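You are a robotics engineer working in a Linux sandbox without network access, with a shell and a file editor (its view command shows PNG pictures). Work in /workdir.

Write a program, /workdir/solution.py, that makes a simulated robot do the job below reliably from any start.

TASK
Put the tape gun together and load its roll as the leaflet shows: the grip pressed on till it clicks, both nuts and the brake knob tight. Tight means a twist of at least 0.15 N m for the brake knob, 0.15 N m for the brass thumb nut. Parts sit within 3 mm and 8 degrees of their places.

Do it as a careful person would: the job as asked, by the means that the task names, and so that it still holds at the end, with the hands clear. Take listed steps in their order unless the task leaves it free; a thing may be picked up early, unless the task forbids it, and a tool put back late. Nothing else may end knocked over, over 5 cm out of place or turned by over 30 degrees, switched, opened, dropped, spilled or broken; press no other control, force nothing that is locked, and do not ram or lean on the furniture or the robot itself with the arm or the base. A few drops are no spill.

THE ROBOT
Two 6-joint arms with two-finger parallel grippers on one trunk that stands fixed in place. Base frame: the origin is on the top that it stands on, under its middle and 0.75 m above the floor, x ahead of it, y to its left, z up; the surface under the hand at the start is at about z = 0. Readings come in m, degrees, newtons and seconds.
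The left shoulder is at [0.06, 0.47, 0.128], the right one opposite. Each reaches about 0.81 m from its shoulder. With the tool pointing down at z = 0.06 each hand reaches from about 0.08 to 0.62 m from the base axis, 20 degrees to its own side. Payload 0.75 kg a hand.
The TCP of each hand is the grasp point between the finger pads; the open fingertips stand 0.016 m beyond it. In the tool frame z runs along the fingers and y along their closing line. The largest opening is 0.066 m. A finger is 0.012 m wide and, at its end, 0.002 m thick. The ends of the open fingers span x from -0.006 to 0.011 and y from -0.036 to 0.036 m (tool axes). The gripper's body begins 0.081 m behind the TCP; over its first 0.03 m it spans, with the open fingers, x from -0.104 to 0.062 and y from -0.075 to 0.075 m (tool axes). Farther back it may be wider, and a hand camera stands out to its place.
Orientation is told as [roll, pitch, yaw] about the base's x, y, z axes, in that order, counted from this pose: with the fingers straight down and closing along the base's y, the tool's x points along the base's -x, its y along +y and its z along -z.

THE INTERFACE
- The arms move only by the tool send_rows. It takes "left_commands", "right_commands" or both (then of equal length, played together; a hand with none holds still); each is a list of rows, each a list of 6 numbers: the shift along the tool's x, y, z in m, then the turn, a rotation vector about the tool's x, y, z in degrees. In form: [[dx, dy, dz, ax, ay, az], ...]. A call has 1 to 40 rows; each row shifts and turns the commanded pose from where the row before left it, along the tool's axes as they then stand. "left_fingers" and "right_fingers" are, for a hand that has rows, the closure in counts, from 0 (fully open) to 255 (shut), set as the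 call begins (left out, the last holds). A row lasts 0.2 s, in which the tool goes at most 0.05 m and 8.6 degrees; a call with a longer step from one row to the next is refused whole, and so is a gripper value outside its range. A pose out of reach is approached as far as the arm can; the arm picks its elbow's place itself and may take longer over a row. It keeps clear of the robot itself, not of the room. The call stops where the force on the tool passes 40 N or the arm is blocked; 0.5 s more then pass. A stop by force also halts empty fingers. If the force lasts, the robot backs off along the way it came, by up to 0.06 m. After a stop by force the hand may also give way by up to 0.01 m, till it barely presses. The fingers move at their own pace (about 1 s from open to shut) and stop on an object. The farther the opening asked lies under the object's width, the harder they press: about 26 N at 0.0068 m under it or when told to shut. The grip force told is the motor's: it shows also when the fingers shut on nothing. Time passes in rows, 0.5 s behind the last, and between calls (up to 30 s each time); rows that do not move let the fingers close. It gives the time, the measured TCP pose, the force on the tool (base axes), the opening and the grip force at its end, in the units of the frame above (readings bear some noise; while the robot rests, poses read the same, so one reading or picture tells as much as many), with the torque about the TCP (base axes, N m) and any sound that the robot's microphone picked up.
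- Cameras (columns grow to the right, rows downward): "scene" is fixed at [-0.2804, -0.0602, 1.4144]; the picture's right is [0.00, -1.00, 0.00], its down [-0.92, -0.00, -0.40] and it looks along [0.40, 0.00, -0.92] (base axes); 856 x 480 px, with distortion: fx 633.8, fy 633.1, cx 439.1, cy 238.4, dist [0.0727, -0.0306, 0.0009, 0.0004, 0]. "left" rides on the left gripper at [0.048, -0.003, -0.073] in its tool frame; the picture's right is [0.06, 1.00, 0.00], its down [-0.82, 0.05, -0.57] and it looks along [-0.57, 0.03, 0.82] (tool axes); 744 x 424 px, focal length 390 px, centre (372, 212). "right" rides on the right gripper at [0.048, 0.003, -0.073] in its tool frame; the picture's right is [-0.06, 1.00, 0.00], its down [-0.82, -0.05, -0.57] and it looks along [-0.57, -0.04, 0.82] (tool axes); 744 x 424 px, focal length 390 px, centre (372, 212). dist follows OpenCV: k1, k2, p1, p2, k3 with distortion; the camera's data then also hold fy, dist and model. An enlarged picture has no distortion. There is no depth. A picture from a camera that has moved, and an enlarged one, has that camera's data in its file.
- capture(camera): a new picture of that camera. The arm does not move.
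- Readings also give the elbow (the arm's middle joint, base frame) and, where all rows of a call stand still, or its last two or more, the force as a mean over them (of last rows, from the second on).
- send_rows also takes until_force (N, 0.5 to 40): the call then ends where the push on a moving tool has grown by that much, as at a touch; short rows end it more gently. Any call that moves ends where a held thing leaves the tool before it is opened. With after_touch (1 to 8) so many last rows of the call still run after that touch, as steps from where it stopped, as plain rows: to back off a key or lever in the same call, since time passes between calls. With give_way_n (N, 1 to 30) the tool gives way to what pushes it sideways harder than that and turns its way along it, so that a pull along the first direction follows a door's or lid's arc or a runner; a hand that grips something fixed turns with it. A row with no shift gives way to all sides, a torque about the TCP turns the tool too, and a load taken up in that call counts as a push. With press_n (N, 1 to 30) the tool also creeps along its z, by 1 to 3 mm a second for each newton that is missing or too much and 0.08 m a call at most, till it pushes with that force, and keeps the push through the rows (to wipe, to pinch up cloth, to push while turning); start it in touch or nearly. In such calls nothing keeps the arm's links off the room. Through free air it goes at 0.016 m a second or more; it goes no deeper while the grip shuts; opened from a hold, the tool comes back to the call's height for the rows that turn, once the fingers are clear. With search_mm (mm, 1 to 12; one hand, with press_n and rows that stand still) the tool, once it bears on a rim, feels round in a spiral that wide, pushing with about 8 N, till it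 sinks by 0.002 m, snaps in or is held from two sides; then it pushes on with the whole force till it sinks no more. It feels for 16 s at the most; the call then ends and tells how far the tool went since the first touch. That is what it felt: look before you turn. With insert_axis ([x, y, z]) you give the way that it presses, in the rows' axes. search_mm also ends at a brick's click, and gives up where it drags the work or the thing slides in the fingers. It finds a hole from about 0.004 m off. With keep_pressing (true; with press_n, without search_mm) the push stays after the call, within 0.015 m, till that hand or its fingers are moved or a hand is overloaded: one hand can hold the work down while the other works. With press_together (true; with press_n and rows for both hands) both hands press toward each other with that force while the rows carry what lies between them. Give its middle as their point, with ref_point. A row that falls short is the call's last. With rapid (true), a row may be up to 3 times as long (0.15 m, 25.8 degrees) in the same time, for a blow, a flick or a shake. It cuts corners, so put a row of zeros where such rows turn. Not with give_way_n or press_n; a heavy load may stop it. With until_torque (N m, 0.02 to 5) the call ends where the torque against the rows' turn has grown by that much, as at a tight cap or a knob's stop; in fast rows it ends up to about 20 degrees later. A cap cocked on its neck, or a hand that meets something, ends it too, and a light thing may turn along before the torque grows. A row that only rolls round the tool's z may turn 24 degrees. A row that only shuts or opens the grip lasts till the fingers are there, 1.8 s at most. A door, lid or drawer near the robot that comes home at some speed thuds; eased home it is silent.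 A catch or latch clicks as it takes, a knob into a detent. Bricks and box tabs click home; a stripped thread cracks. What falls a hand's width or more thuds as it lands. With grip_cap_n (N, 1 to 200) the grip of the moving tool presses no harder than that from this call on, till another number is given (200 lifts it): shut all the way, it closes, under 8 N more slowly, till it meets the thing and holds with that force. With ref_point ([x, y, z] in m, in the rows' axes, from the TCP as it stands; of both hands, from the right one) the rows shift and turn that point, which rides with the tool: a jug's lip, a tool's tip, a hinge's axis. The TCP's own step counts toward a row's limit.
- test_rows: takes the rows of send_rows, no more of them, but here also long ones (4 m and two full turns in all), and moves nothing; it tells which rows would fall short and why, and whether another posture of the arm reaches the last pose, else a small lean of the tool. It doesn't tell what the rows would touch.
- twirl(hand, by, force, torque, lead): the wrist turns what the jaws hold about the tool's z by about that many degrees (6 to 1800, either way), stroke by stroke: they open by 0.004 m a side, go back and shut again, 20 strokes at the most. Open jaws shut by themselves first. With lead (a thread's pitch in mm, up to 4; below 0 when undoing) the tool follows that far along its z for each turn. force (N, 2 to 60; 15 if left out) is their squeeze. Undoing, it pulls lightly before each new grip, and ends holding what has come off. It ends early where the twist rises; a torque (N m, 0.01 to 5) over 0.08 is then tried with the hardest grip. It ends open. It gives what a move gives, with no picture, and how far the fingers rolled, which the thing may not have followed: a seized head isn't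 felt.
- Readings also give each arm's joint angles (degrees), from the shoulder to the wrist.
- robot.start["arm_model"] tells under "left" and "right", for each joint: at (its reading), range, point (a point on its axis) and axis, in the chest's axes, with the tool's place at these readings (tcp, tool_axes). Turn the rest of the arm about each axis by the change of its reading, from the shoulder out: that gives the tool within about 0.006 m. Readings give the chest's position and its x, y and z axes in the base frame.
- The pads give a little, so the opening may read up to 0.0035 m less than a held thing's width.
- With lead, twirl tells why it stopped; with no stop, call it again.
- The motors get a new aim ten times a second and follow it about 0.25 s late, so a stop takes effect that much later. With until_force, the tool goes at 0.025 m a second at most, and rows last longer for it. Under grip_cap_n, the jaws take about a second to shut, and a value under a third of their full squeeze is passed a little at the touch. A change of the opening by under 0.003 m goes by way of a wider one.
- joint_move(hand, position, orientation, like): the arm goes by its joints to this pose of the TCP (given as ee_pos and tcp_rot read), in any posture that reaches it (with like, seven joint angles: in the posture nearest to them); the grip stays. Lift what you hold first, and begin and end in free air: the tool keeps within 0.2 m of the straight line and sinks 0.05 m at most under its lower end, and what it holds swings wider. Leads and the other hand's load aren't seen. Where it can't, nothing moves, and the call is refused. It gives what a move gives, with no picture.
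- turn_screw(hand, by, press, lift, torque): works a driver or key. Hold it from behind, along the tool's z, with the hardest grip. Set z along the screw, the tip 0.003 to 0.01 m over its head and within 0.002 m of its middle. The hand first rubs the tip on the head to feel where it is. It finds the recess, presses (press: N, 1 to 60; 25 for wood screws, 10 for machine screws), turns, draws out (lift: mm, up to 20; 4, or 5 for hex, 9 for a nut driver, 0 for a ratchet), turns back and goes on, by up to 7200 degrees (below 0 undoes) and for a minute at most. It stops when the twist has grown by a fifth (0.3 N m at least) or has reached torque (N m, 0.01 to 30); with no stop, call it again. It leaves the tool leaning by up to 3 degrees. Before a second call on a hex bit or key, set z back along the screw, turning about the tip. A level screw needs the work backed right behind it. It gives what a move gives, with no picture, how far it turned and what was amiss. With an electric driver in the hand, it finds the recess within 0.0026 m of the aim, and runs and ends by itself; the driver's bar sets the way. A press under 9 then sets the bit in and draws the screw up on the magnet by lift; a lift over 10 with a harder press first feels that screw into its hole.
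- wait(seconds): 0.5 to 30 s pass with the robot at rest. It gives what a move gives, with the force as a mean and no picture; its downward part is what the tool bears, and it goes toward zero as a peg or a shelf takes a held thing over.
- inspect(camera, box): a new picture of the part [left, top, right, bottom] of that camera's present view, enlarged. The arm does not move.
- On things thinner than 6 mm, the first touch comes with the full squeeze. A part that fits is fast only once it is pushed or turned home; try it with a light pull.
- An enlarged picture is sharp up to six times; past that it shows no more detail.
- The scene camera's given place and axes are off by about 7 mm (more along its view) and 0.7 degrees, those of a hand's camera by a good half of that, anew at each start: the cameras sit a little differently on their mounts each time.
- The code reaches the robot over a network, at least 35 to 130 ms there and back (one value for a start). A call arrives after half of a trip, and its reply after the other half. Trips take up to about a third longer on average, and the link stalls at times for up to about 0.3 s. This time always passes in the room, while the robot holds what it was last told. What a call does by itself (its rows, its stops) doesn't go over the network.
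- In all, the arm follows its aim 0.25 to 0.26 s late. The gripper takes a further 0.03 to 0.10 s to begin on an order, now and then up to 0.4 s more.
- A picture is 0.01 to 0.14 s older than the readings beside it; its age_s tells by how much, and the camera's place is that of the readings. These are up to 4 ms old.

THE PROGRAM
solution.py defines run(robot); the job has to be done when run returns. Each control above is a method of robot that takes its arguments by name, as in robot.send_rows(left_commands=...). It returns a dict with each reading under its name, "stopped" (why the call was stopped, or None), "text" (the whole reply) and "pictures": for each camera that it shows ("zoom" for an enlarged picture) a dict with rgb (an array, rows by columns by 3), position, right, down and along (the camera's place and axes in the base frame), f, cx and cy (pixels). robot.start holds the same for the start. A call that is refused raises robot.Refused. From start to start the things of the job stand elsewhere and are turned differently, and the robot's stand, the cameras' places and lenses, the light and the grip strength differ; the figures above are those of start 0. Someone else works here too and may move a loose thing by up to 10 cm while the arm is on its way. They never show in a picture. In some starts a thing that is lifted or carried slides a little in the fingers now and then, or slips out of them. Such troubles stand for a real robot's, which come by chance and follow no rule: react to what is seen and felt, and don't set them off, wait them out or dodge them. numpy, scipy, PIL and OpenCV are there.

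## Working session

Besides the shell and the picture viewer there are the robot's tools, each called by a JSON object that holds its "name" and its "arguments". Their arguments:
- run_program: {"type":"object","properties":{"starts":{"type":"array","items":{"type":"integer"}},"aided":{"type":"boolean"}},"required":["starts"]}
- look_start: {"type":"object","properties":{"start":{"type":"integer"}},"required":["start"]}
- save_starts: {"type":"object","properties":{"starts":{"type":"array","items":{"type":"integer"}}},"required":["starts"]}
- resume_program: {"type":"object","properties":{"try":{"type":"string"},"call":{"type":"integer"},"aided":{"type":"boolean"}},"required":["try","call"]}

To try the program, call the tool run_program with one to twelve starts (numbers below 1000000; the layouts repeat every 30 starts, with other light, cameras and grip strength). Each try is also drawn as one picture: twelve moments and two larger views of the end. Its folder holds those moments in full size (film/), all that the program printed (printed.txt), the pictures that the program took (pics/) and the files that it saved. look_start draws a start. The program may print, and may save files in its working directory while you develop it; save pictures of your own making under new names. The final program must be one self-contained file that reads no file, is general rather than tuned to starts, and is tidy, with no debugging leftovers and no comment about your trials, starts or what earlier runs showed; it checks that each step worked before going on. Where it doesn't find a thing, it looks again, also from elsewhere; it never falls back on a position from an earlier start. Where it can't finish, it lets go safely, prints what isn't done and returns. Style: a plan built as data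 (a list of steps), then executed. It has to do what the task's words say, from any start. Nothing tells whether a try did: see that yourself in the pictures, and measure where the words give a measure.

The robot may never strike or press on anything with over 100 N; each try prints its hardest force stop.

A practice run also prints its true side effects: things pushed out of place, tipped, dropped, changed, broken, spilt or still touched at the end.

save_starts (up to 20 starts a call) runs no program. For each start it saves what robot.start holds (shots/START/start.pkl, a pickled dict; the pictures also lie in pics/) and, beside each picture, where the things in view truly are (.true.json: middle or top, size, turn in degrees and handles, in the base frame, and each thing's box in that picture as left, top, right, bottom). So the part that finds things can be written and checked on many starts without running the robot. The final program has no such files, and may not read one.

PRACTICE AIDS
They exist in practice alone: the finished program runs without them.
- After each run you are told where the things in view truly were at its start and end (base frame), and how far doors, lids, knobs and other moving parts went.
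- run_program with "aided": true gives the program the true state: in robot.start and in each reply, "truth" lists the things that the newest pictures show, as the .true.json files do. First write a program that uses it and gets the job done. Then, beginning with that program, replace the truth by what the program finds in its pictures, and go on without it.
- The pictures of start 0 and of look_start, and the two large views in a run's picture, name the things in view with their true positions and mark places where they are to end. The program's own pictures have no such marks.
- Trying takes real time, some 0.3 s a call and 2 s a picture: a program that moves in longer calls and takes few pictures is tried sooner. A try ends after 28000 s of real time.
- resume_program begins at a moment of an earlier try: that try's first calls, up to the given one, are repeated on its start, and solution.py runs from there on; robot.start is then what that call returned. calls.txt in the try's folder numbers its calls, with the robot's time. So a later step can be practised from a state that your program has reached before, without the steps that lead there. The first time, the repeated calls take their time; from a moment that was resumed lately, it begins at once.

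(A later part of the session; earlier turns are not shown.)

{"name": "run_program", "arguments": {"starts": [0,1,2,3,4,5,6,7,8,9,10,11], "aided": true}}

```text
start 0: the program ran to its end; ended at 1278 s after 741 calls; force stops 0; side effects: none; picture: runs/034_start0/film.png
truly, at the start (base frame, m): tape gun frame middle [0.26, 0.008, 0.048], turned -99.0 degrees; green brake washer middle [0.332, 0.205, 0.018], turned -98.0 degrees; orange roll hub middle [0.209, 0.232, 0.035], turned -98.0 degrees; brown tape roll middle [0.336, 0.33, 0.032], turned -98.0 degrees; white retaining disc middle [0.221, 0.361, 0.013], turned -98.0 degrees; brake spring middle [0.198, -0.328, 0.014], turned -91.0 degrees; black press roller middle [0.374, -0.182, 0.034], turned -91.0 degrees; white guide roller middle [0.373, -0.237, 0.034], turned -91.0 degrees; yellow tape wiper middle [0.363, -0.326, 0.034], turned -91.0 degrees; blue side bar middle [0.3, -0.2, 0.019], turned -91.0 degrees; brake knob middle [0.197, -0.275, 0.016], turned -91.0 degrees; brass thumb nut middle [0.201, -0.168, 0.015], turned -91.0 degrees; brass thumb nut middle [0.2, -0.218, 0.015], turned -91.0 degrees; red grip shell middle [0.257, -0.306, 0.016], turned -91.0 degrees; roller board middle [0.284, -0.255, 0.011], turned -91.0 degrees; gashed adapter box lid middle [0.586, 0.049, 0.048], turned to -0.0 degrees (shut 0.0, open 170.0)
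truly, at the end (base frame, m): tape gun frame middle [0.259, 0.009, 0.048], turned -99.0 degrees; green brake washer middle [0.332, 0.205, 0.018], turned -98.0 degrees; orange roll hub middle [0.209, 0.232, 0.035], turned -98.0 degrees; brown tape roll middle [0.336, 0.33, 0.032], turned -98.0 degrees; white retaining disc middle [0.221, 0.361, 0.013], turned -98.0 degrees; brake spring middle [0.194, -0.328, 0.014], turned -92.0 degrees; black press roller middle [0.372, -0.184, 0.034], turned -92.0 degrees; white guide roller middle [0.242, 0.013, 0.03], turned -169.0 degrees; yellow tape wiper middle [0.145, -0.093, 0.029], turned 82.0 degrees; blue side bar middle [0.292, -0.213, 0.019], turned -87.0 degrees; brake knob middle [0.194, -0.275, 0.016], turned -92.0 degrees; brass thumb nut middle [0.199, -0.168, 0.015], turned -92.0 degrees; brass thumb nut middle [0.198, -0.218, 0.015], turned -92.0 degrees; red grip shell middle [0.164, -0.024, 0.008], turned 82.0 degrees; reel board middle [0.278, 0.288, 0.012], turned -98.0 degrees; packing tape roll middle [0.29, 0.507, 0.024], turned -95.0 degrees
truly, parts that move: gashed adapter box lid turns from 0 (shut) to 170 (open) degrees: -0 at the start, -0 to -0 on the way, -0 at the end
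51 grip: dropped
85 grip: dropped
245 grip: the grip does not go onto its post
279 grip: the grip has slipped in the fingers
279 grip FAILED [(180, [0.164, -0.024, 0.008])]
313 guide roller: dropped
338 guide roller: the guide roller was missed by the fingers
408 guide roller: dropped
504 guide roller OK [(0, [0.242, 0.013, 0.03])]
525 wiper: dropped
562 wiper: dropped
646 wiper: the wiper is nowhere to be seen
731 wiper: the wiper is nowhere to be seen
731 wiper FAILED [(115, [0.145, -0.093, 0.029])]

start 1: the program ran to its end; ended at 660 s after 362 calls; force stops 0; side effects: none; picture: runs/034_start1/film.png
truly, at the start (base frame, m): tape gun frame middle [0.311, 0.014, 0.048], turned -87.0 degrees; green brake washer middle [0.37, 0.206, 0.018], turned -88.0 degrees; orange roll hub middle [0.245, 0.212, 0.035], turned -88.0 degrees; brown tape roll middle [0.353, 0.331, 0.032], turned -88.0 degrees; white retaining disc middle [0.235, 0.342, 0.013], turned -88.0 degrees; brake spring middle [0.2, -0.34, 0.014], turned -90.0 degrees; black press roller middle [0.373, -0.19, 0.034], turned -90.0 degrees; white guide roller middle [0.373, -0.245, 0.034], turned -90.0 degrees; yellow tape wiper middle [0.365, -0.334, 0.034], turned -90.0 degrees; blue side bar middle [0.299, -0.21, 0.019], turned -90.0 degrees; brake knob middle [0.198, -0.287, 0.016], turned -90.0 degrees; brass thumb nut middle [0.2, -0.18, 0.015], turned -90.0 degrees; brass thumb nut middle [0.2, -0.23, 0.015], turned -90.0 degrees; red grip shell middle [0.259, -0.317, 0.016], turned -90.0 degrees; roller board middle [0.285, -0.265, 0.011], turned -90.0 degrees; tape gun leaflet middle [0.526, -0.344, 0.133], turned -88.0 degrees
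truly, at the end (base frame, m): tape gun frame middle [0.311, 0.024, 0.048], turned -87.0 degrees; green brake washer middle [0.37, 0.206, 0.018], turned -88.0 degrees; orange roll hub middle [0.245, 0.212, 0.035], turned -88.0 degrees; brown tape roll middle [0.353, 0.331, 0.032], turned -88.0 degrees; white retaining disc middle [0.235, 0.342, 0.013], turned -88.0 degrees; brake spring middle [0.197, -0.342, 0.014], turned -90.0 degrees; black press roller middle [0.229, -0.005, 0.019], turned -24.0 degrees; white guide roller middle [0.37, -0.247, 0.034], turned -90.0 degrees; yellow tape wiper middle [0.362, -0.336, 0.034], turned -90.0 degrees; blue side bar middle [0.252, 0.019, 0.003], turned -71.0 degrees; brake knob middle [0.179, -0.228, 0.024], turned -93.0 degrees; brass thumb nut middle [0.197, -0.182, 0.015], turned -90.0 degrees; brass thumb nut middle [0.197, -0.232, 0.015], turned -90.0 degrees; red grip shell middle [0.256, -0.319, 0.016], turned -90.0 degrees; reel board middle [0.303, 0.279, 0.012], turned -88.0 degrees; packing tape roll middle [0.33, 0.496, 0.024], turned -72.0 degrees
57 side bar: dropped
94 side bar: dropped
129 side bar: the side bar is not where it was
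157 side bar: the side bar was missed by the fingers
157 side bar FAILED [(0, [0.252, 0.019, 0.003])]
184 knob: dropped
211 knob: the knob is not where it was
237 knob: the knob is not where it was
263 knob: the knob is not where it was
263 knob FAILED [(56, [0.182, -0.226, 0.024])]
297 press roller: dropped
317 press roller: the press roller is not where it was
336 press roller: the press roller is not where it was
354 press roller: the press roller is not where it was
354 press roller FAILED [(81, [0.229, -0.005, 0.019])]

start 2: the program ran to its end; ended at 1242 s after 827 calls; force stops 0; side effects: none; picture: runs/034_start2/film.png
truly, at the start (base frame, m): tape gun frame middle [0.257, -0.009, 0.048], turned -93.0 degrees; green brake washer middle [0.338, 0.184, 0.018], turned -99.0 degrees; orange roll hub middle [0.216, 0.214, 0.035], turned -99.0 degrees; brown tape roll middle [0.345, 0.309, 0.032], turned -99.0 degrees; white retaining disc middle [0.231, 0.343, 0.013], turned -99.0 degrees; brake spring middle [0.2, -0.34, 0.014], turned -90.0 degrees; black press roller middle [0.373, -0.19, 0.034], turned -90.0 degrees; white guide roller middle [0.373, -0.245, 0.034], turned -90.0 degrees; yellow tape wiper middle [0.365, -0.334, 0.034], turned -90.0 degrees; blue side bar middle [0.299, -0.21, 0.019], turned -90.0 degrees; brake knob middle [0.198, -0.287, 0.016], turned -90.0 degrees; brass thumb nut middle [0.2, -0.18, 0.015], turned -90.0 degrees; brass thumb nut middle [0.2, -0.23, 0.015], turned -90.0 degrees; red grip shell middle [0.259, -0.317, 0.016], turned -90.0 degrees; tape gun leaflet middle [0.535, -0.288, 0.133], turned -95.0 degrees; roller board middle [0.285, -0.265, 0.011], turned -90.0 degrees
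truly, at the end (base frame, m): tape gun frame middle [0.257, -0.01, 0.048], turned -92.0 degrees; orange roll hub middle [0.224, 0.13, 0.033], turned -89.0 degrees; brown tape roll middle [0.314, 0.065, 0.028], turned -95.0 degrees; white retaining disc middle [0.314, 0.064, 0.057], turned -70.0 degrees; brake spring middle [0.2, -0.34, 0.014], turned -90.0 degrees; black press roller middle [0.373, -0.19, 0.034], turned -90.0 degrees; white guide roller middle [0.373, -0.245, 0.034], turned -90.0 degrees; yellow tape wiper middle [0.365, -0.334, 0.034], turned -90.0 degrees; blue side bar middle [0.299, -0.21, 0.019], turned -90.0 degrees; brake knob middle [0.198, -0.287, 0.016], turned -90.0 degrees; brass thumb nut middle [0.2, -0.18, 0.015], turned -90.0 degrees; brass thumb nut middle [0.2, -0.23, 0.015], turned -90.0 degrees; red grip shell middle [0.259, -0.317, 0.016], turned -90.0 degrees; reel board middle [0.28, 0.273, 0.012], turned -100.0 degrees; packing tape roll middle [0.323, 0.519, 0.024], turned -86.0 degrees; roller board middle [0.285, -0.265, 0.011], turned -90.0 degrees
truly, parts that move: flat adapter box lid turns from 0 (shut) to 170 (open) degrees: -0 at the start, -0 to -0 on the way, -0 at the end; small flat box lid turns from 0 (shut) to 170 (open) degrees: -0 at the start, -0 to -0 on the way, -0 at the end; gashed adapter box lid turns from 0 (shut) to 170 (open) degrees: -0 at the start, -0 to -0 on the way, -0 at the end
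52 washer: dropped
87 washer: dropped
116 washer: the washer was missed by the fingers
190 washer OK [(0, [0.314, 0.064, 0.006])]
211 hub: dropped
292 hub: the hub is nowhere to be seen
381 hub: the hub is nowhere to be seen
470 hub: the hub is nowhere to be seen
470 hub FAILED [(3, [0.23, 0.129, 0.033])]
502 roll: dropped
536 roll: dropped
614 roll: the roll is off its seat
673 roll: the roll is off its seat
673 roll FAILED [(0, [0.315, 0.063, 0.028])]
699 disc: dropped
734 disc: dropped
807 disc: the disc is off its seat
817 disc: the disc is not where it was
817 disc FAILED [(0, [0.314, 0.064, 0.057])]

start 3: the program ran to its end; ended at 938 s after 498 calls; force stops 0; side effects: none; picture: runs/034_start3/film.png
truly, at the start (base frame, m): tape gun frame middle [0.282, -0.012, 0.048], turned -84.0 degrees; green brake washer middle [0.35, 0.184, 0.018], turned -97.0 degrees; orange roll hub middle [0.227, 0.209, 0.035], turned -97.0 degrees; brown tape roll middle [0.352, 0.31, 0.032], turned -97.0 degrees; white retaining disc middle [0.236, 0.338, 0.013], turned -97.0 degrees; brake spring middle [0.196, -0.334, 0.014], turned -92.0 degrees; black press roller middle [0.375, -0.191, 0.034], turned -92.0 degrees; white guide roller middle [0.373, -0.246, 0.034], turned -92.0 degrees; yellow tape wiper middle [0.361, -0.335, 0.034], turned -92.0 degrees; blue side bar middle [0.3, -0.208, 0.019], turned -92.0 degrees; brake knob middle [0.196, -0.281, 0.016], turned -92.0 degrees; brass thumb nut middle [0.202, -0.174, 0.015], turned -92.0 degrees; brass thumb nut middle [0.2, -0.224, 0.015], turned -92.0 degrees; red grip shell middle [0.256, -0.313, 0.016], turned -92.0 degrees; roller board middle [0.284, -0.262, 0.011], turned -92.0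 degrees; reel board middle [0.294, 0.266, 0.012], turned -97.0 degrees
truly, at the end (base frame, m): tape gun frame middle [0.282, -0.012, 0.048], turned -84.0 degrees; green brake washer middle [0.35, 0.184, 0.018], turned -97.0 degrees; orange roll hub middle [0.227, 0.209, 0.035], turned -97.0 degrees; brown tape roll middle [0.352, 0.31, 0.032], turned -97.0 degrees; white retaining disc middle [0.236, 0.338, 0.013], turned -97.0 degrees; brake spring middle [0.19, -0.335, 0.014], turned -93.0 degrees; black press roller middle [0.371, -0.195, 0.034], turned -93.0 degrees; white guide roller middle [0.264, -0.012, 0.03], turned -32.0 degrees; yellow tape wiper middle [0.225, -0.228, 0.036], turned 162.0 degrees; blue side bar middle [0.296, -0.211, 0.019], turned -94.0 degrees; brake knob middle [0.191, -0.282, 0.016], turned -93.0 degrees; brass thumb nut middle [0.199, -0.175, 0.015], turned -93.0 degrees; brass thumb nut middle [0.196, -0.225, 0.015], turned -93.0 degrees; red grip shell middle [0.347, -0.064, 0.024], turned -84.0 degrees; reel board middle [0.294, 0.266, 0.012], turned -97.0 degrees; packing tape roll middle [0.285, 0.51, 0.024], turned -77.0 degrees
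truly, parts that move: gashed adapter box lid turns from 0 (shut) to 170 (open) degrees: -0 at the start, -0 to -0 on the way, -0 at the end
50 grip: dropped
85 grip: dropped
144 grip OK [(0, [0.347, -0.064, 0.024])]
166 guide roller: dropped
241 guide roller OK [(0, [0.264, -0.012, 0.03])]
264 wiper: dropped
342 wiper: the wiper is nowhere to be seen
415 wiper: the wiper is nowhere to be seen
488 wiper: the wiper is nowhere to be seen
488 wiper FAILED [(73, [0.225, -0.228, 0.036])]

start 4: the program ran to its end; ended at 1067 s after 719 calls; force stops 0; side effects: none; picture: runs/034_start4/film.png
truly, at the start (base frame, m): tape gun frame middle [0.258, 0.001, 0.048], turned -94.0 degrees; green brake washer middle [0.319, 0.195, 0.018], turned -100.0 degrees; orange roll hub middle [0.198, 0.227, 0.035], turned -100.0 degrees; brown tape roll middle [0.328, 0.321, 0.032], turned -100.0 degrees; white retaining disc middle [0.215, 0.356, 0.013], turned -100.0 degrees; brake spring middle [0.199, -0.329, 0.014], turned -93.0 degrees; black press roller middle [0.379, -0.188, 0.034], turned -93.0 degrees; white guide roller middle [0.377, -0.243, 0.034], turned -93.0 degrees; yellow tape wiper middle [0.364, -0.332, 0.034], turned -93.0 degrees; blue side bar middle [0.304, -0.204, 0.019], turned -93.0 degrees; brake knob middle [0.2, -0.276, 0.016], turned -93.0 degrees; brass thumb nut middle [0.207, -0.169, 0.015], turned -93.0 degrees; brass thumb nut middle [0.205, -0.219, 0.015], turned -93.0 degrees; red grip shell middle [0.259, -0.309, 0.016], turned -93.0 degrees; roller board middle [0.288, -0.258, 0.011], turned -93.0 degrees; reel board middle [0.268, 0.281, 0.012], turned -100.0 degrees
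truly, at the end (base frame, m): tape gun frame middle [0.258, 0.01, 0.048], turned -99.0 degrees; green brake washer middle [0.319, 0.195, 0.018], turned -100.0 degrees; orange roll hub middle [0.198, 0.227, 0.035], turned -100.0 degrees; brown tape roll middle [0.328, 0.321, 0.032], turned -100.0 degrees; white retaining disc middle [0.215, 0.356, 0.013], turned -100.0 degrees; brake spring middle [0.198, -0.33, 0.014], turned -93.0 degrees; black press roller middle [0.172, -0.035, 0.026], turned -122.0 degrees; white guide roller middle [0.376, -0.244, 0.034], turned -93.0 degrees; yellow tape wiper middle [0.363, -0.333, 0.034], turned -93.0 degrees; blue side bar middle [0.219, 0.059, 0.06], turned -99.0 degrees; brake knob middle [0.323, 0.077, 0.097], turned 66.0 degrees; brass thumb nut middle [0.206, -0.17, 0.015], turned -93.0 degrees; brass thumb nut middle [0.204, -0.22, 0.015], turned -93.0 degrees; red grip shell middle [0.258, -0.31, 0.016], turned -93.0 degrees; reel board middle [0.268, 0.281, 0.012], turned -100.0 degrees; roller board middle [0.287, -0.259, 0.011], turned -93.0 degrees
53 side bar: dropped
96 side bar: dropped
156 side bar OK [(0, [0.217, 0.056, 0.06])]
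177 knob: dropped
214 knob: dropped
293 knob OK [(0, [0.323, 0.077, 0.097])]
315 press roller: dropped
387 press roller: dropped
537 press roller: the press roller does not go onto its post
700 press roller: the press roller does not go onto its post
700 press roller FAILED [(180, [0.21, 0.055, 0.108])]

start 5: the program ran to its end; ended at 914 s after 596 calls; force stops 0; side effects: none; picture: runs/034_start5/film.png
truly, at the start (base frame, m): tape gun frame middle [0.245, -0.006, 0.048], turned -96.0 degrees; green brake washer middle [0.341, 0.202, 0.018], turned -97.0 degrees; orange roll hub middle [0.218, 0.227, 0.035], turned -97.0 degrees; brown tape roll middle [0.343, 0.328, 0.032], turned -97.0 degrees; white retaining disc middle [0.228, 0.357, 0.013], turned -97.0 degrees; brake spring middle [0.202, -0.342, 0.014], turned -86.0 degrees; black press roller middle [0.363, -0.179, 0.034], turned -86.0 degrees; white guide roller middle [0.367, -0.234, 0.034], turned -86.0 degrees; yellow tape wiper middle [0.366, -0.324, 0.034], turned -86.0 degrees; blue side bar middle [0.291, -0.205, 0.019], turned -86.0 degrees; brake knob middle [0.196, -0.289, 0.016], turned -86.0 degrees; brass thumb nut middle [0.19, -0.183, 0.015], turned -86.0 degrees; brass thumb nut middle [0.194, -0.232, 0.015], turned -86.0 degrees; red grip shell middle [0.259, -0.315, 0.016], turned -86.0 degrees; roller board middle [0.281, -0.261, 0.011], turned -86.0 degrees; tape gun leaflet middle [0.56, -0.264, 0.133], turned -86.0 degrees
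truly, at the end (base frame, m): tape gun frame middle [0.245, -0.005, 0.048], turned -94.0 degrees; orange roll hub middle [0.304, 0.068, 0.034], turned -74.0 degrees; brown tape roll middle [0.304, 0.069, 0.035], turned -84.0 degrees; white retaining disc middle [0.234, 0.295, 0.013], turned 81.0 degrees; brake spring middle [0.202, -0.342, 0.014], turned -86.0 degrees; black press roller middle [0.363, -0.179, 0.034], turned -86.0 degrees; white guide roller middle [0.367, -0.234, 0.034], turned -86.0 degrees; yellow tape wiper middle [0.366, -0.324, 0.034], turned -86.0 degrees; blue side bar middle [0.291, -0.205, 0.019], turned -86.0 degrees; brake knob middle [0.196, -0.289, 0.016], turned -86.0 degrees; brass thumb nut middle [0.19, -0.183, 0.015], turned -86.0 degrees; brass thumb nut middle [0.194, -0.232, 0.015], turned -86.0 degrees; red grip shell middle [0.259, -0.315, 0.016], turned -86.0 degrees; reel board middle [0.284, 0.286, 0.012], turned -97.0 degrees; packing tape roll middle [0.391, 0.509, 0.024], turned -86.0 degrees; roller board middle [0.281, -0.261, 0.011], turned -86.0 degrees
truly, parts that move: flat adapter box lid turns from 0 (shut) to 170 (open) degrees: -0 at the start, -0 to -0 on the way, -0 at the end; small flat box lid turns from 0 (shut) to 170 (open) degrees: -0 at the start, -0 to -0 on the way, -0 at the end; gashed adapter box lid turns from 0 (shut) to 170 (open) degrees: -0 at the start, -0 to -0 on the way, -0 at the end
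53 washer: dropped
81 washer: the washer was missed by the fingers
115 washer: the washer was missed by the fingers
149 washer: the washer was missed by the fingers
149 washer FAILED [(0, [0.279, 0.083, 0.006])]
183 hub: dropped
268 hub: the hub is nowhere to be seen
357 hub OK [(1, [0.304, 0.067, 0.034])]
380 roll: dropped
412 roll: dropped
478 roll OK [(1, [0.304, 0.069, 0.035])]
499 disc: dropped
536 disc: dropped
561 disc: the disc is not where it was
586 disc: the disc is not where it was
586 disc FAILED [(180, [0.234, 0.295, 0.013])]

start 6: the program ran to its end; ended at 1306 s after 688 calls; force stops 0; side effects: none; picture: runs/034_start6/film.png
truly, at the start (base frame, m): tape gun frame middle [0.298, 0.016, 0.048], turned -88.0 degrees; green brake washer middle [0.347, 0.196, 0.018], turned -91.0 degrees; orange roll hub middle [0.222, 0.209, 0.035], turned -91.0 degrees; brown tape roll middle [0.337, 0.321, 0.032], turned -91.0 degrees; white retaining disc middle [0.219, 0.339, 0.013], turned -91.0 degrees; brake spring middle [0.199, -0.33, 0.014], turned -92.0 degrees; black press roller middle [0.377, -0.187, 0.034], turned -92.0 degrees; white guide roller middle [0.375, -0.242, 0.034], turned -92.0 degrees; yellow tape wiper middle [0.364, -0.33, 0.034], turned -92.0 degrees; blue side bar middle [0.303, -0.204, 0.019], turned -92.0 degrees; brake knob middle [0.199, -0.277, 0.016], turned -92.0 degrees; brass thumb nut middle [0.205, -0.17, 0.015], turned -92.0 degrees; brass thumb nut middle [0.203, -0.22, 0.015], turned -92.0 degrees; red grip shell middle [0.259, -0.309, 0.016], turned -92.0 degrees; roller board middle [0.287, -0.258, 0.011], turned -92.0 degrees; tape gun leaflet middle [0.531, -0.25, 0.133], turned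 -92.0 degrees
truly, at the end (base frame, m): tape gun frame middle [0.298, 0.016, 0.048], turned -88.0 degrees; green brake washer middle [0.347, 0.196, 0.018], turned -91.0 degrees; orange roll hub middle [0.222, 0.209, 0.035], turned -91.0 degrees; brown tape roll middle [0.337, 0.321, 0.032], turned -91.0 degrees; white retaining disc middle [0.219, 0.339, 0.013], turned -91.0 degrees; brake spring middle [0.198, -0.33, 0.014], turned -92.0 degrees; black press roller middle [0.377, -0.187, 0.034], turned -92.0 degrees; white guide roller middle [0.28, 0.017, 0.03], turned 159.0 degrees; yellow tape wiper middle [0.212, -0.106, 0.019], turned -96.0 degrees; blue side bar middle [0.302, -0.204, 0.019], turned -92.0 degrees; brake knob middle [0.198, -0.277, 0.016], turned -92.0 degrees; brass thumb nut middle [0.204, -0.171, 0.015], turned -92.0 degrees; brass thumb nut middle [0.202, -0.22, 0.015], turned -92.0 degrees; red grip shell middle [0.359, -0.041, 0.024], turned 92.0 degrees; packing tape roll middle [0.29, 0.489, 0.024], turned -86.0 degrees; reel board middle [0.284, 0.272, 0.012], turned -91.0 degrees
truly, parts that move: gashed adapter box lid turns from 0 (shut) to 170 (open) degrees: -0 at the start, -0 to -0 on the way, -0 at the end
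55 grip: dropped
88 grip: dropped
153 grip OK [(0, [0.359, -0.041, 0.024])]
178 guide roller: dropped
273 guide roller: dropped
378 guide roller OK [(0, [0.28, 0.017, 0.03])]
402 wiper: dropped
490 wiper: the wiper is nowhere to be seen
579 wiper: the wiper is nowhere to be seen
678 wiper: the wiper is nowhere to be seen
678 wiper FAILED [(90, [0.212, -0.106, 0.019])]

start 7: the program ran to its end; ended at 939 s after 635 calls; force stops 0; side effects: none; picture: runs/034_start7/film.png
truly, at the start (base frame, m): tape gun frame middle [0.277, 0.008, 0.048], turned -78.0 degrees; green brake washer middle [0.346, 0.21, 0.018], turned -91.0 degrees; orange roll hub middle [0.221, 0.222, 0.035], turned -91.0 degrees; brown tape roll middle [0.335, 0.335, 0.032], turned -91.0 degrees; white retaining disc middle [0.218, 0.352, 0.013], turned -91.0 degrees; black press roller middle [0.364, -0.186, 0.034], turned -93.0 degrees; white guide roller middle [0.361, -0.241, 0.034], turned -93.0 degrees; yellow tape wiper middle [0.349, -0.329, 0.034], turned -93.0 degrees; blue side bar middle [0.289, -0.202, 0.019], turned -93.0 degrees; brake knob middle [0.185, -0.275, 0.016], turned -93.0 degrees; brass thumb nut middle [0.189, -0.218, 0.015], turned -93.0 degrees; red grip shell middle [0.244, -0.307, 0.016], turned -93.0 degrees; roller board middle [0.273, -0.257, 0.011], turned -93.0 degrees; tape gun leaflet middle [0.544, -0.26, 0.133], turned -98.0 degrees; reel board middle [0.283, 0.286, 0.012], turned -91.0 degrees; flat adapter box lid middle [0.587, 0.166, 0.048], turned to -0.0 degrees (shut 0.0, open 170.0)
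truly, at the end (base frame, m): tape gun frame middle [0.277, 0.008, 0.048], turned -79.0 degrees; green brake washer middle [0.346, 0.21, 0.018], turned -91.0 degrees; orange roll hub middle [0.221, 0.222, 0.035], turned -91.0 degrees; brown tape roll middle [0.335, 0.335, 0.032], turned -91.0 degrees; white retaining disc middle [0.218, 0.352, 0.013], turned -91.0 degrees; black press roller middle [0.167, -0.048, 0.026], turned 109.0 degrees; white guide roller middle [0.361, -0.241, 0.034], turned -93.0 degrees; yellow tape wiper middle [0.349, -0.33, 0.034], turned -93.0 degrees; blue side bar middle [0.223, 0.04, 0.06], turned -78.0 degrees; brake knob middle [0.183, -0.133, 0.012], turned -72.0 degrees; brass thumb nut middle [0.191, -0.168, 0.015], turned -93.0 degrees; brass thumb nut middle [0.189, -0.218, 0.015], turned -93.0 degrees; red grip shell middle [0.244, -0.308, 0.016], turned -93.0 degrees; roller board middle [0.272, -0.257, 0.011], turned -93.0 degrees; reel board middle [0.283, 0.286, 0.012], turned -91.0 degrees; packing tape roll middle [0.326, 0.5, 0.024], turned -73.0 degrees
truly, parts that move: flat adapter box lid turns from 0 (shut) to 170 (open) degrees: -0 at the start, -0 to -0 on the way, -0 at the end; free end of the full spare tape roll turns from -10 (shut) to 178 (open) degrees: 0 at the start, 0 to 0 on the way, 0 at the end; gashed adapter box lid turns from 0 (shut) to 170 (open) degrees: -0 at the start, -0 to -0 on the way, -0 at the end; small flat box lid turns from 0 (shut) to 170 (open) degrees: -0 at the start, -0 to -0 on the way, -0 at the end
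56 side bar: dropped
88 side bar: dropped
143 side bar OK [(0, [0.224, 0.039, 0.06])]
163 knob: dropped
183 knob: the knob is not where it was
201 knob: the knob is not where it was
219 knob: the knob is not where it was
219 knob FAILED [(32, [0.183, -0.133, 0.012])]
250 press roller: dropped
325 press roller: dropped
472 press roller: the press roller does not go onto its post
616 press roller: the press roller does not go onto its post
616 press roller FAILED [(1, [0.216, 0.032, 0.101])]

start 8: the program ran to its end; ended at 1212 s after 754 calls; force stops 0; side effects: none; picture: runs/034_start8/film.png
truly, at the start (base frame, m): tape gun frame middle [0.29, -0.012, 0.048], turned -89.0 degrees; green brake washer middle [0.32, 0.2, 0.018], turned -98.0 degrees; orange roll hub middle [0.198, 0.226, 0.035], turned -98.0 degrees; brown tape roll middle [0.324, 0.325, 0.032], turned -98.0 degrees; white retaining disc middle [0.209, 0.356, 0.013], turned -98.0 degrees; brake spring middle [0.194, -0.34, 0.014], turned -89.0 degrees; black press roller middle [0.364, -0.187, 0.034], turned -89.0 degrees; white guide roller middle [0.365, -0.242, 0.034], turned -89.0 degrees; yellow tape wiper middle [0.359, -0.331, 0.034], turned -89.0 degrees; blue side bar middle [0.29, -0.208, 0.019], turned -89.0 degrees; brake knob middle [0.191, -0.287, 0.016], turned -89.0 degrees; brass thumb nut middle [0.191, -0.18, 0.015], turned -89.0 degrees; brass thumb nut middle [0.192, -0.23, 0.015], turned -89.0 degrees; red grip shell middle [0.253, -0.316, 0.016], turned -89.0 degrees; roller board middle [0.278, -0.263, 0.011], turned -89.0 degrees; gashed adapter box lid middle [0.586, 0.049, 0.048], turned to -0.0 degrees (shut 0.0, open 170.0)
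truly, at the end (base frame, m): tape gun frame middle [0.289, -0.015, 0.048], turned -88.0 degrees; green brake washer middle [0.341, 0.063, 0.006], turned -20.0 degrees; orange roll hub middle [0.183, 0.129, 0.028], turned -152.0 degrees; brown tape roll middle [0.318, 0.121, 0.056], turned -130.0 degrees; white retaining disc middle [0.166, -0.059, 0.005], turned -83.0 degrees; brake spring middle [0.194, -0.34, 0.014], turned -89.0 degrees; black press roller middle [0.364, -0.187, 0.034], turned -89.0 degrees; white guide roller middle [0.365, -0.242, 0.034], turned -89.0 degrees; yellow tape wiper middle [0.359, -0.331, 0.034], turned -89.0 degrees; blue side bar middle [0.29, -0.208, 0.019], turned -89.0 degrees; brake knob middle [0.191, -0.287, 0.016], turned -89.0 degrees; brass thumb nut middle [0.191, -0.18, 0.015], turned -89.0 degrees; brass thumb nut middle [0.192, -0.23, 0.015], turned -89.0 degrees; red grip shell middle [0.253, -0.316, 0.016], turned -89.0 degrees; reel board middle [0.264, 0.285, 0.012], turned -98.0 degrees; packing tape roll middle [0.354, 0.511, 0.024], turned -84.0 degrees
truly, parts that move: gashed adapter box lid turns from 0 (shut) to 170 (open) degrees: -0 at the start, -0 to -0 on the way, -0 at the end; flat adapter box lid turns from 0 (shut) to 170 (open) degrees: -0 at the start, -0 to -0 on the way, -0 at the end
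52 washer: dropped
87 washer: dropped
163 washer OK [(0, [0.341, 0.065, 0.006])]
187 hub: dropped
222 hub: dropped
301 hub: the hub is nowhere to be seen
382 hub: the hub is nowhere to be seen
382 hub FAILED [(119, [0.183, 0.129, 0.028])]
414 roll: dropped
452 roll: dropped
527 roll: the roll is nowhere to be seen
604 roll: the roll is nowhere to be seen
604 roll FAILED [(65, [0.315, 0.106, 0.059])]
634 disc: dropped
668 disc: dropped
730 disc: the disc does not go onto its post
743 disc: the left arm was stopped: stopped in row 2 (left hand): the held thing left the tool; the commanded pose is now the measured one
743 disc FAILED [(5, [0.217, 0.364, 0.215])]

start 9: the program ran to its end; ended at 1304 s after 744 calls; force stops 0; side effects: none; picture: runs/034_start9/film.png
truly, at the start (base frame, m): tape gun frame middle [0.283, 0.013, 0.048], turned -94.0 degrees; green brake washer middle [0.389, 0.204, 0.018], turned -90.0 degrees; orange roll hub middle [0.264, 0.215, 0.035], turned -90.0 degrees; brown tape roll middle [0.377, 0.329, 0.032], turned -90.0 degrees; white retaining disc middle [0.259, 0.345, 0.013], turned -90.0 degrees; brake spring middle [0.179, -0.342, 0.014], turned -87.0 degrees; black press roller middle [0.345, -0.184, 0.034], turned -87.0 degrees; white guide roller middle [0.347, -0.239, 0.034], turned -87.0 degrees; yellow tape wiper middle [0.343, -0.329, 0.034], turned -87.0 degrees; blue side bar middle [0.272, -0.208, 0.019], turned -87.0 degrees; brake knob middle [0.174, -0.289, 0.016], turned -87.0 degrees; brass thumb nut middle [0.172, -0.182, 0.015], turned -87.0 degrees; brass thumb nut middle [0.174, -0.232, 0.015], turned -87.0 degrees; red grip shell middle [0.237, -0.316, 0.016], turned -87.0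 degrees; roller board middle [0.26, -0.263, 0.011], turned -87.0 degrees; reel board middle [0.324, 0.279, 0.012], turned -90.0 degrees
truly, at the end (base frame, m): 
truly, parts that move: gashed adapter box lid turns from 0 (shut) to 170 (open) degrees: -0 at the start, -0 to -0 on the way, -0 at the end
51 grip: dropped
92 grip: dropped
242 grip: the grip does not go onto its post
381 grip: the grip does not go onto its post
381 grip FAILED [(179, [0.34, -0.049, 0.046])]
426 guide roller: dropped
443 guide roller: the guide roller is not where it was
460 guide roller: the guide roller is not where it was
477 guide roller: the guide roller is not where it was
477 guide roller FAILED []
504 wiper: dropped
580 wiper: the wiper is nowhere to be seen
657 wiper: the wiper is nowhere to be seen
734 wiper: the wiper is nowhere to be seen
734 wiper FAILED []

start 10: the program ran to its end; ended at 554 s after 338 calls; force stops 0; side effects: gun roller is still touched; picture: runs/034_start10/film.png
truly, at the start (base frame, m): tape gun frame middle [0.255, -0.005, 0.048], turned -89.0 degrees; green brake washer middle [0.367, 0.198, 0.018], turned -95.0 degrees; orange roll hub middle [0.244, 0.219, 0.035], turned -95.0 degrees; brown tape roll middle [0.365, 0.324, 0.032], turned -95.0 degrees; white retaining disc middle [0.248, 0.349, 0.013], turned -95.0 degrees; black press roller middle [0.354, -0.19, 0.034], turned -89.0 degrees; white guide roller middle [0.355, -0.245, 0.034], turned -89.0 degrees; yellow tape wiper middle [0.349, -0.335, 0.034], turned -89.0 degrees; blue side bar middle [0.281, -0.212, 0.019], turned -89.0 degrees; brake knob middle [0.181, -0.29, 0.016], turned -89.0 degrees; brass thumb nut middle [0.181, -0.183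, 0.015], turned -89.0 degrees; brass thumb nut middle [0.182, -0.233, 0.015], turned -89.0 degrees; red grip shell middle [0.242, -0.319, 0.016], turned -89.0 degrees; roller board middle [0.268, -0.267, 0.011], turned -89.0 degrees; gashed adapter box lid middle [0.586, 0.049, 0.048], turned to -0.0 degrees (shut 0.0, open 170.0); reel board middle [0.309, 0.278, 0.012], turned -95.0 degrees
truly, at the end (base frame, m): tape gun frame middle [0.132, -0.265, 0.062], turned 121.0 degrees; green brake washer middle [0.367, 0.198, 0.018], turned -95.0 degrees; orange roll hub middle [0.244, 0.219, 0.035], turned -95.0 degrees; brown tape roll middle [0.365, 0.324, 0.032], turned -95.0 degrees; white retaining disc middle [0.248, 0.349, 0.013], turned -95.0 degrees; black press roller middle [0.222, -0.359, 0.217], turned -83.0 degrees; yellow tape wiper middle [0.344, -0.365, 0.034], turned -54.0 degrees; blue side bar middle [0.192, -0.067, 0.003], turned -53.0 degrees; brake knob middle [0.145, 0.056, 0.008], turned -10.0 degrees; brass thumb nut middle [0.179, -0.185, 0.015], turned -90.0 degrees; brass thumb nut middle [0.182, -0.22, 0.015], turned -88.0 degrees; red grip shell middle [0.237, -0.322, 0.016], turned -89.0 degrees; roller board middle [0.266, -0.268, 0.011], turned -89.0 degrees; tape gun leaflet middle [0.554, -0.33, 0.133], turned -88.0 degrees; reel board middle [0.309, 0.278, 0.012], turned -95.0 degrees
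truly, parts that move: gashed adapter box lid turns from 0 (shut) to 170 (open) degrees: -0 at the start, -0 to -0 on the way, -0 at the end
51 side bar: dropped
73 side bar: the side bar is not where it was
97 side bar: the side bar is not where it was
121 side bar: the side bar is not where it was
121 side bar FAILED [(0, [0.193, -0.061, 0.003])]
151 knob: dropped
186 knob: dropped
252 knob: the knob has slipped in the fingers
264 knob: the frame is nowhere to be seen
264 knob FAILED [(0, [0.145, 0.056, 0.008])]
273 the frame is nowhere to be seen
300 press roller: the frame is not where it was
311 press roller: the frame is nowhere to be seen
320 press roller: the frame is nowhere to be seen
329 press roller: the frame is nowhere to be seen
329 press roller FAILED [(1, [0.222, -0.359, 0.216])]
338 the frame is nowhere to be seen

start 11: the program ran to its end; ended at 678 s after 471 calls; force stops 0; side effects: none; picture: runs/034_start11/film.png
truly, at the start (base frame, m): tape gun frame middle [0.288, 0.006, 0.048], turned -87.0 degrees; green brake washer middle [0.353, 0.195, 0.018], turned -100.0 degrees; orange roll hub middle [0.232, 0.227, 0.035], turned -100.0 degrees; brown tape roll middle [0.363, 0.32, 0.032], turned -100.0 degrees; white retaining disc middle [0.249, 0.356, 0.013], turned -100.0 degrees; brake spring middle [0.191, -0.338, 0.014], turned -88.0 degrees; black press roller middle [0.358, -0.181, 0.034], turned -88.0 degrees; white guide roller middle [0.36, -0.236, 0.034], turned -88.0 degrees; yellow tape wiper middle [0.356, -0.326, 0.034], turned -88.0 degrees; blue side bar middle [0.285, -0.204, 0.019], turned -88.0 degrees; brake knob middle [0.187, -0.285, 0.016], turned -88.0 degrees; brass thumb nut middle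 [0.185, -0.178, 0.015], turned -88.0 degrees; brass thumb nut middle [0.187, -0.228, 0.015], turned -88.0 degrees; red grip shell middle [0.249, -0.313, 0.016], turned -88.0 degrees; roller board middle [0.273, -0.26, 0.011], turned -88.0 degrees; tape gun leaflet middle [0.527, -0.248, 0.133], turned -87.0 degrees
truly, at the end (base frame, m): tape gun frame middle [0.288, 0.007, 0.048], turned -86.0 degrees; brown tape roll middle [0.338, 0.087, 0.035], turned -105.0 degrees; white retaining disc middle [0.337, 0.087, 0.066], turned -94.0 degrees; brake spring middle [0.191, -0.338, 0.014], turned -88.0 degrees; black press roller middle [0.358, -0.181, 0.034], turned -88.0 degrees; white guide roller middle [0.36, -0.236, 0.034], turned -88.0 degrees; yellow tape wiper middle [0.356, -0.326, 0.034], turned -88.0 degrees; blue side bar middle [0.285, -0.204, 0.019], turned -88.0 degrees; brake knob middle [0.187, -0.285, 0.016], turned -88.0 degrees; brass thumb nut middle [0.185, -0.178, 0.015], turned -88.0 degrees; brass thumb nut middle [0.187, -0.228, 0.015], turned -88.0 degrees; red grip shell middle [0.249, -0.313, 0.016], turned -88.0 degrees; reel board middle [0.293, 0.294, 0.012], turned -100.0 degrees; roller board middle [0.273, -0.26, 0.011], turned -88.0 degrees; gashed adapter box lid middle [0.586, 0.049, 0.048], turned to -0.0 degrees (shut 0.0, open 170.0); flat adapter box lid middle [0.587, 0.166, 0.048], turned to -0.0 degrees (shut 0.0, open 170.0)
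truly, parts that move: flat adapter box lid turns from 0 (shut) to 170 (open) degrees: -0 at the start, -0 to -0 on the way, -0 at the end; gashed adapter box lid turns from 0 (shut) to 170 (open) degrees: -0 at the start, -0 to -0 on the way, -0 at the end; small flat box lid turns from 0 (shut) to 170 (open) degrees: -0 at the start, -0 to -0 on the way, -0 at the end; long box lid turns from 0 (shut) to 170 (open) degrees: -0 at the start, -0 to -0 on the way, -0 at the end
50 washer: dropped
76 washer: the washer was missed by the fingers
111 washer: dropped
182 washer OK [(0, [0.338, 0.087, 0.006])]
203 hub: dropped
270 hub OK [(0, [0.337, 0.087, 0.035])]
293 roll: dropped
330 roll: dropped
400 roll OK [(0, [0.338, 0.087, 0.035])]
417 disc: dropped
471 disc OK [(0, [0.337, 0.087, 0.066])]
```

```bash
cd /workdir; ls; ls dev dev/src runs | head -120; wc -l dev/src/*.py
```

```text
dev
pics
runs
shots
solution.py
start0
dev:
build.py
chk.py
core.py
exbase.py
fitfinger.py
fitfinger2.py
fitframe.py
fitframe2.py
fitkin.py
fitshape.py
geo.py
hooks.py
lg.sh
lint.py
ov.py
raw.py
rawc.py
sheet.py
slides.py
slides2.py
src
src_v1
src_v2
src_v3
src_v4
src_v5
src_v5b
src_v6
src_v7
stat.py
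sub.py
t_cover.py
t_find.py
t_guise.py
t_hand.py
t_pick.py
t_replay.py
t_seat.py
t_seat2.py
t_vant.py
viz.py
x

dev/src:
a_geometry.py
b_shapes.py
c_world.py
d_arm.py
e_job.py
f_plan.py

runs:
003_start4
004_start4
005_start4
006_start4
007_start17
007_start24
007_start9
008_start17
009_start4
010_start17
010_start2
011_start4
011_start9
012_start17
012_start4
013_start4
014_start4
015_start0
017_start1
017_start15
017_start24
017_start5
018_start24
019_start24
020_start30
020_start31
020_start32
020_start33
020_start34
020_start35
020_start36
020_start37
020_start38
020_start39
020_start40
020_start41
021_start24
022_start24
023_start42
023_start43
023_start44
023_start45
023_start46
023_start47
023_start48
023_start49
023_start50
023_start51
023_start52
023_start53
024_start42
025_start42
025_start43
025_start44
025_start45
025_start46
025_start47
025_start48
025_start49
025_start50
025_start51
025_start52
025_start53
026_start42
027_start24
028_start54
028_start55
  153 dev/src/a_geometry.py
  323 dev/src/b_shapes.py
  389 dev/src/c_world.py
  205 dev/src/d_arm.py
  775 dev/src/e_job.py
   57 dev/src/f_plan.py
 1902 total
```

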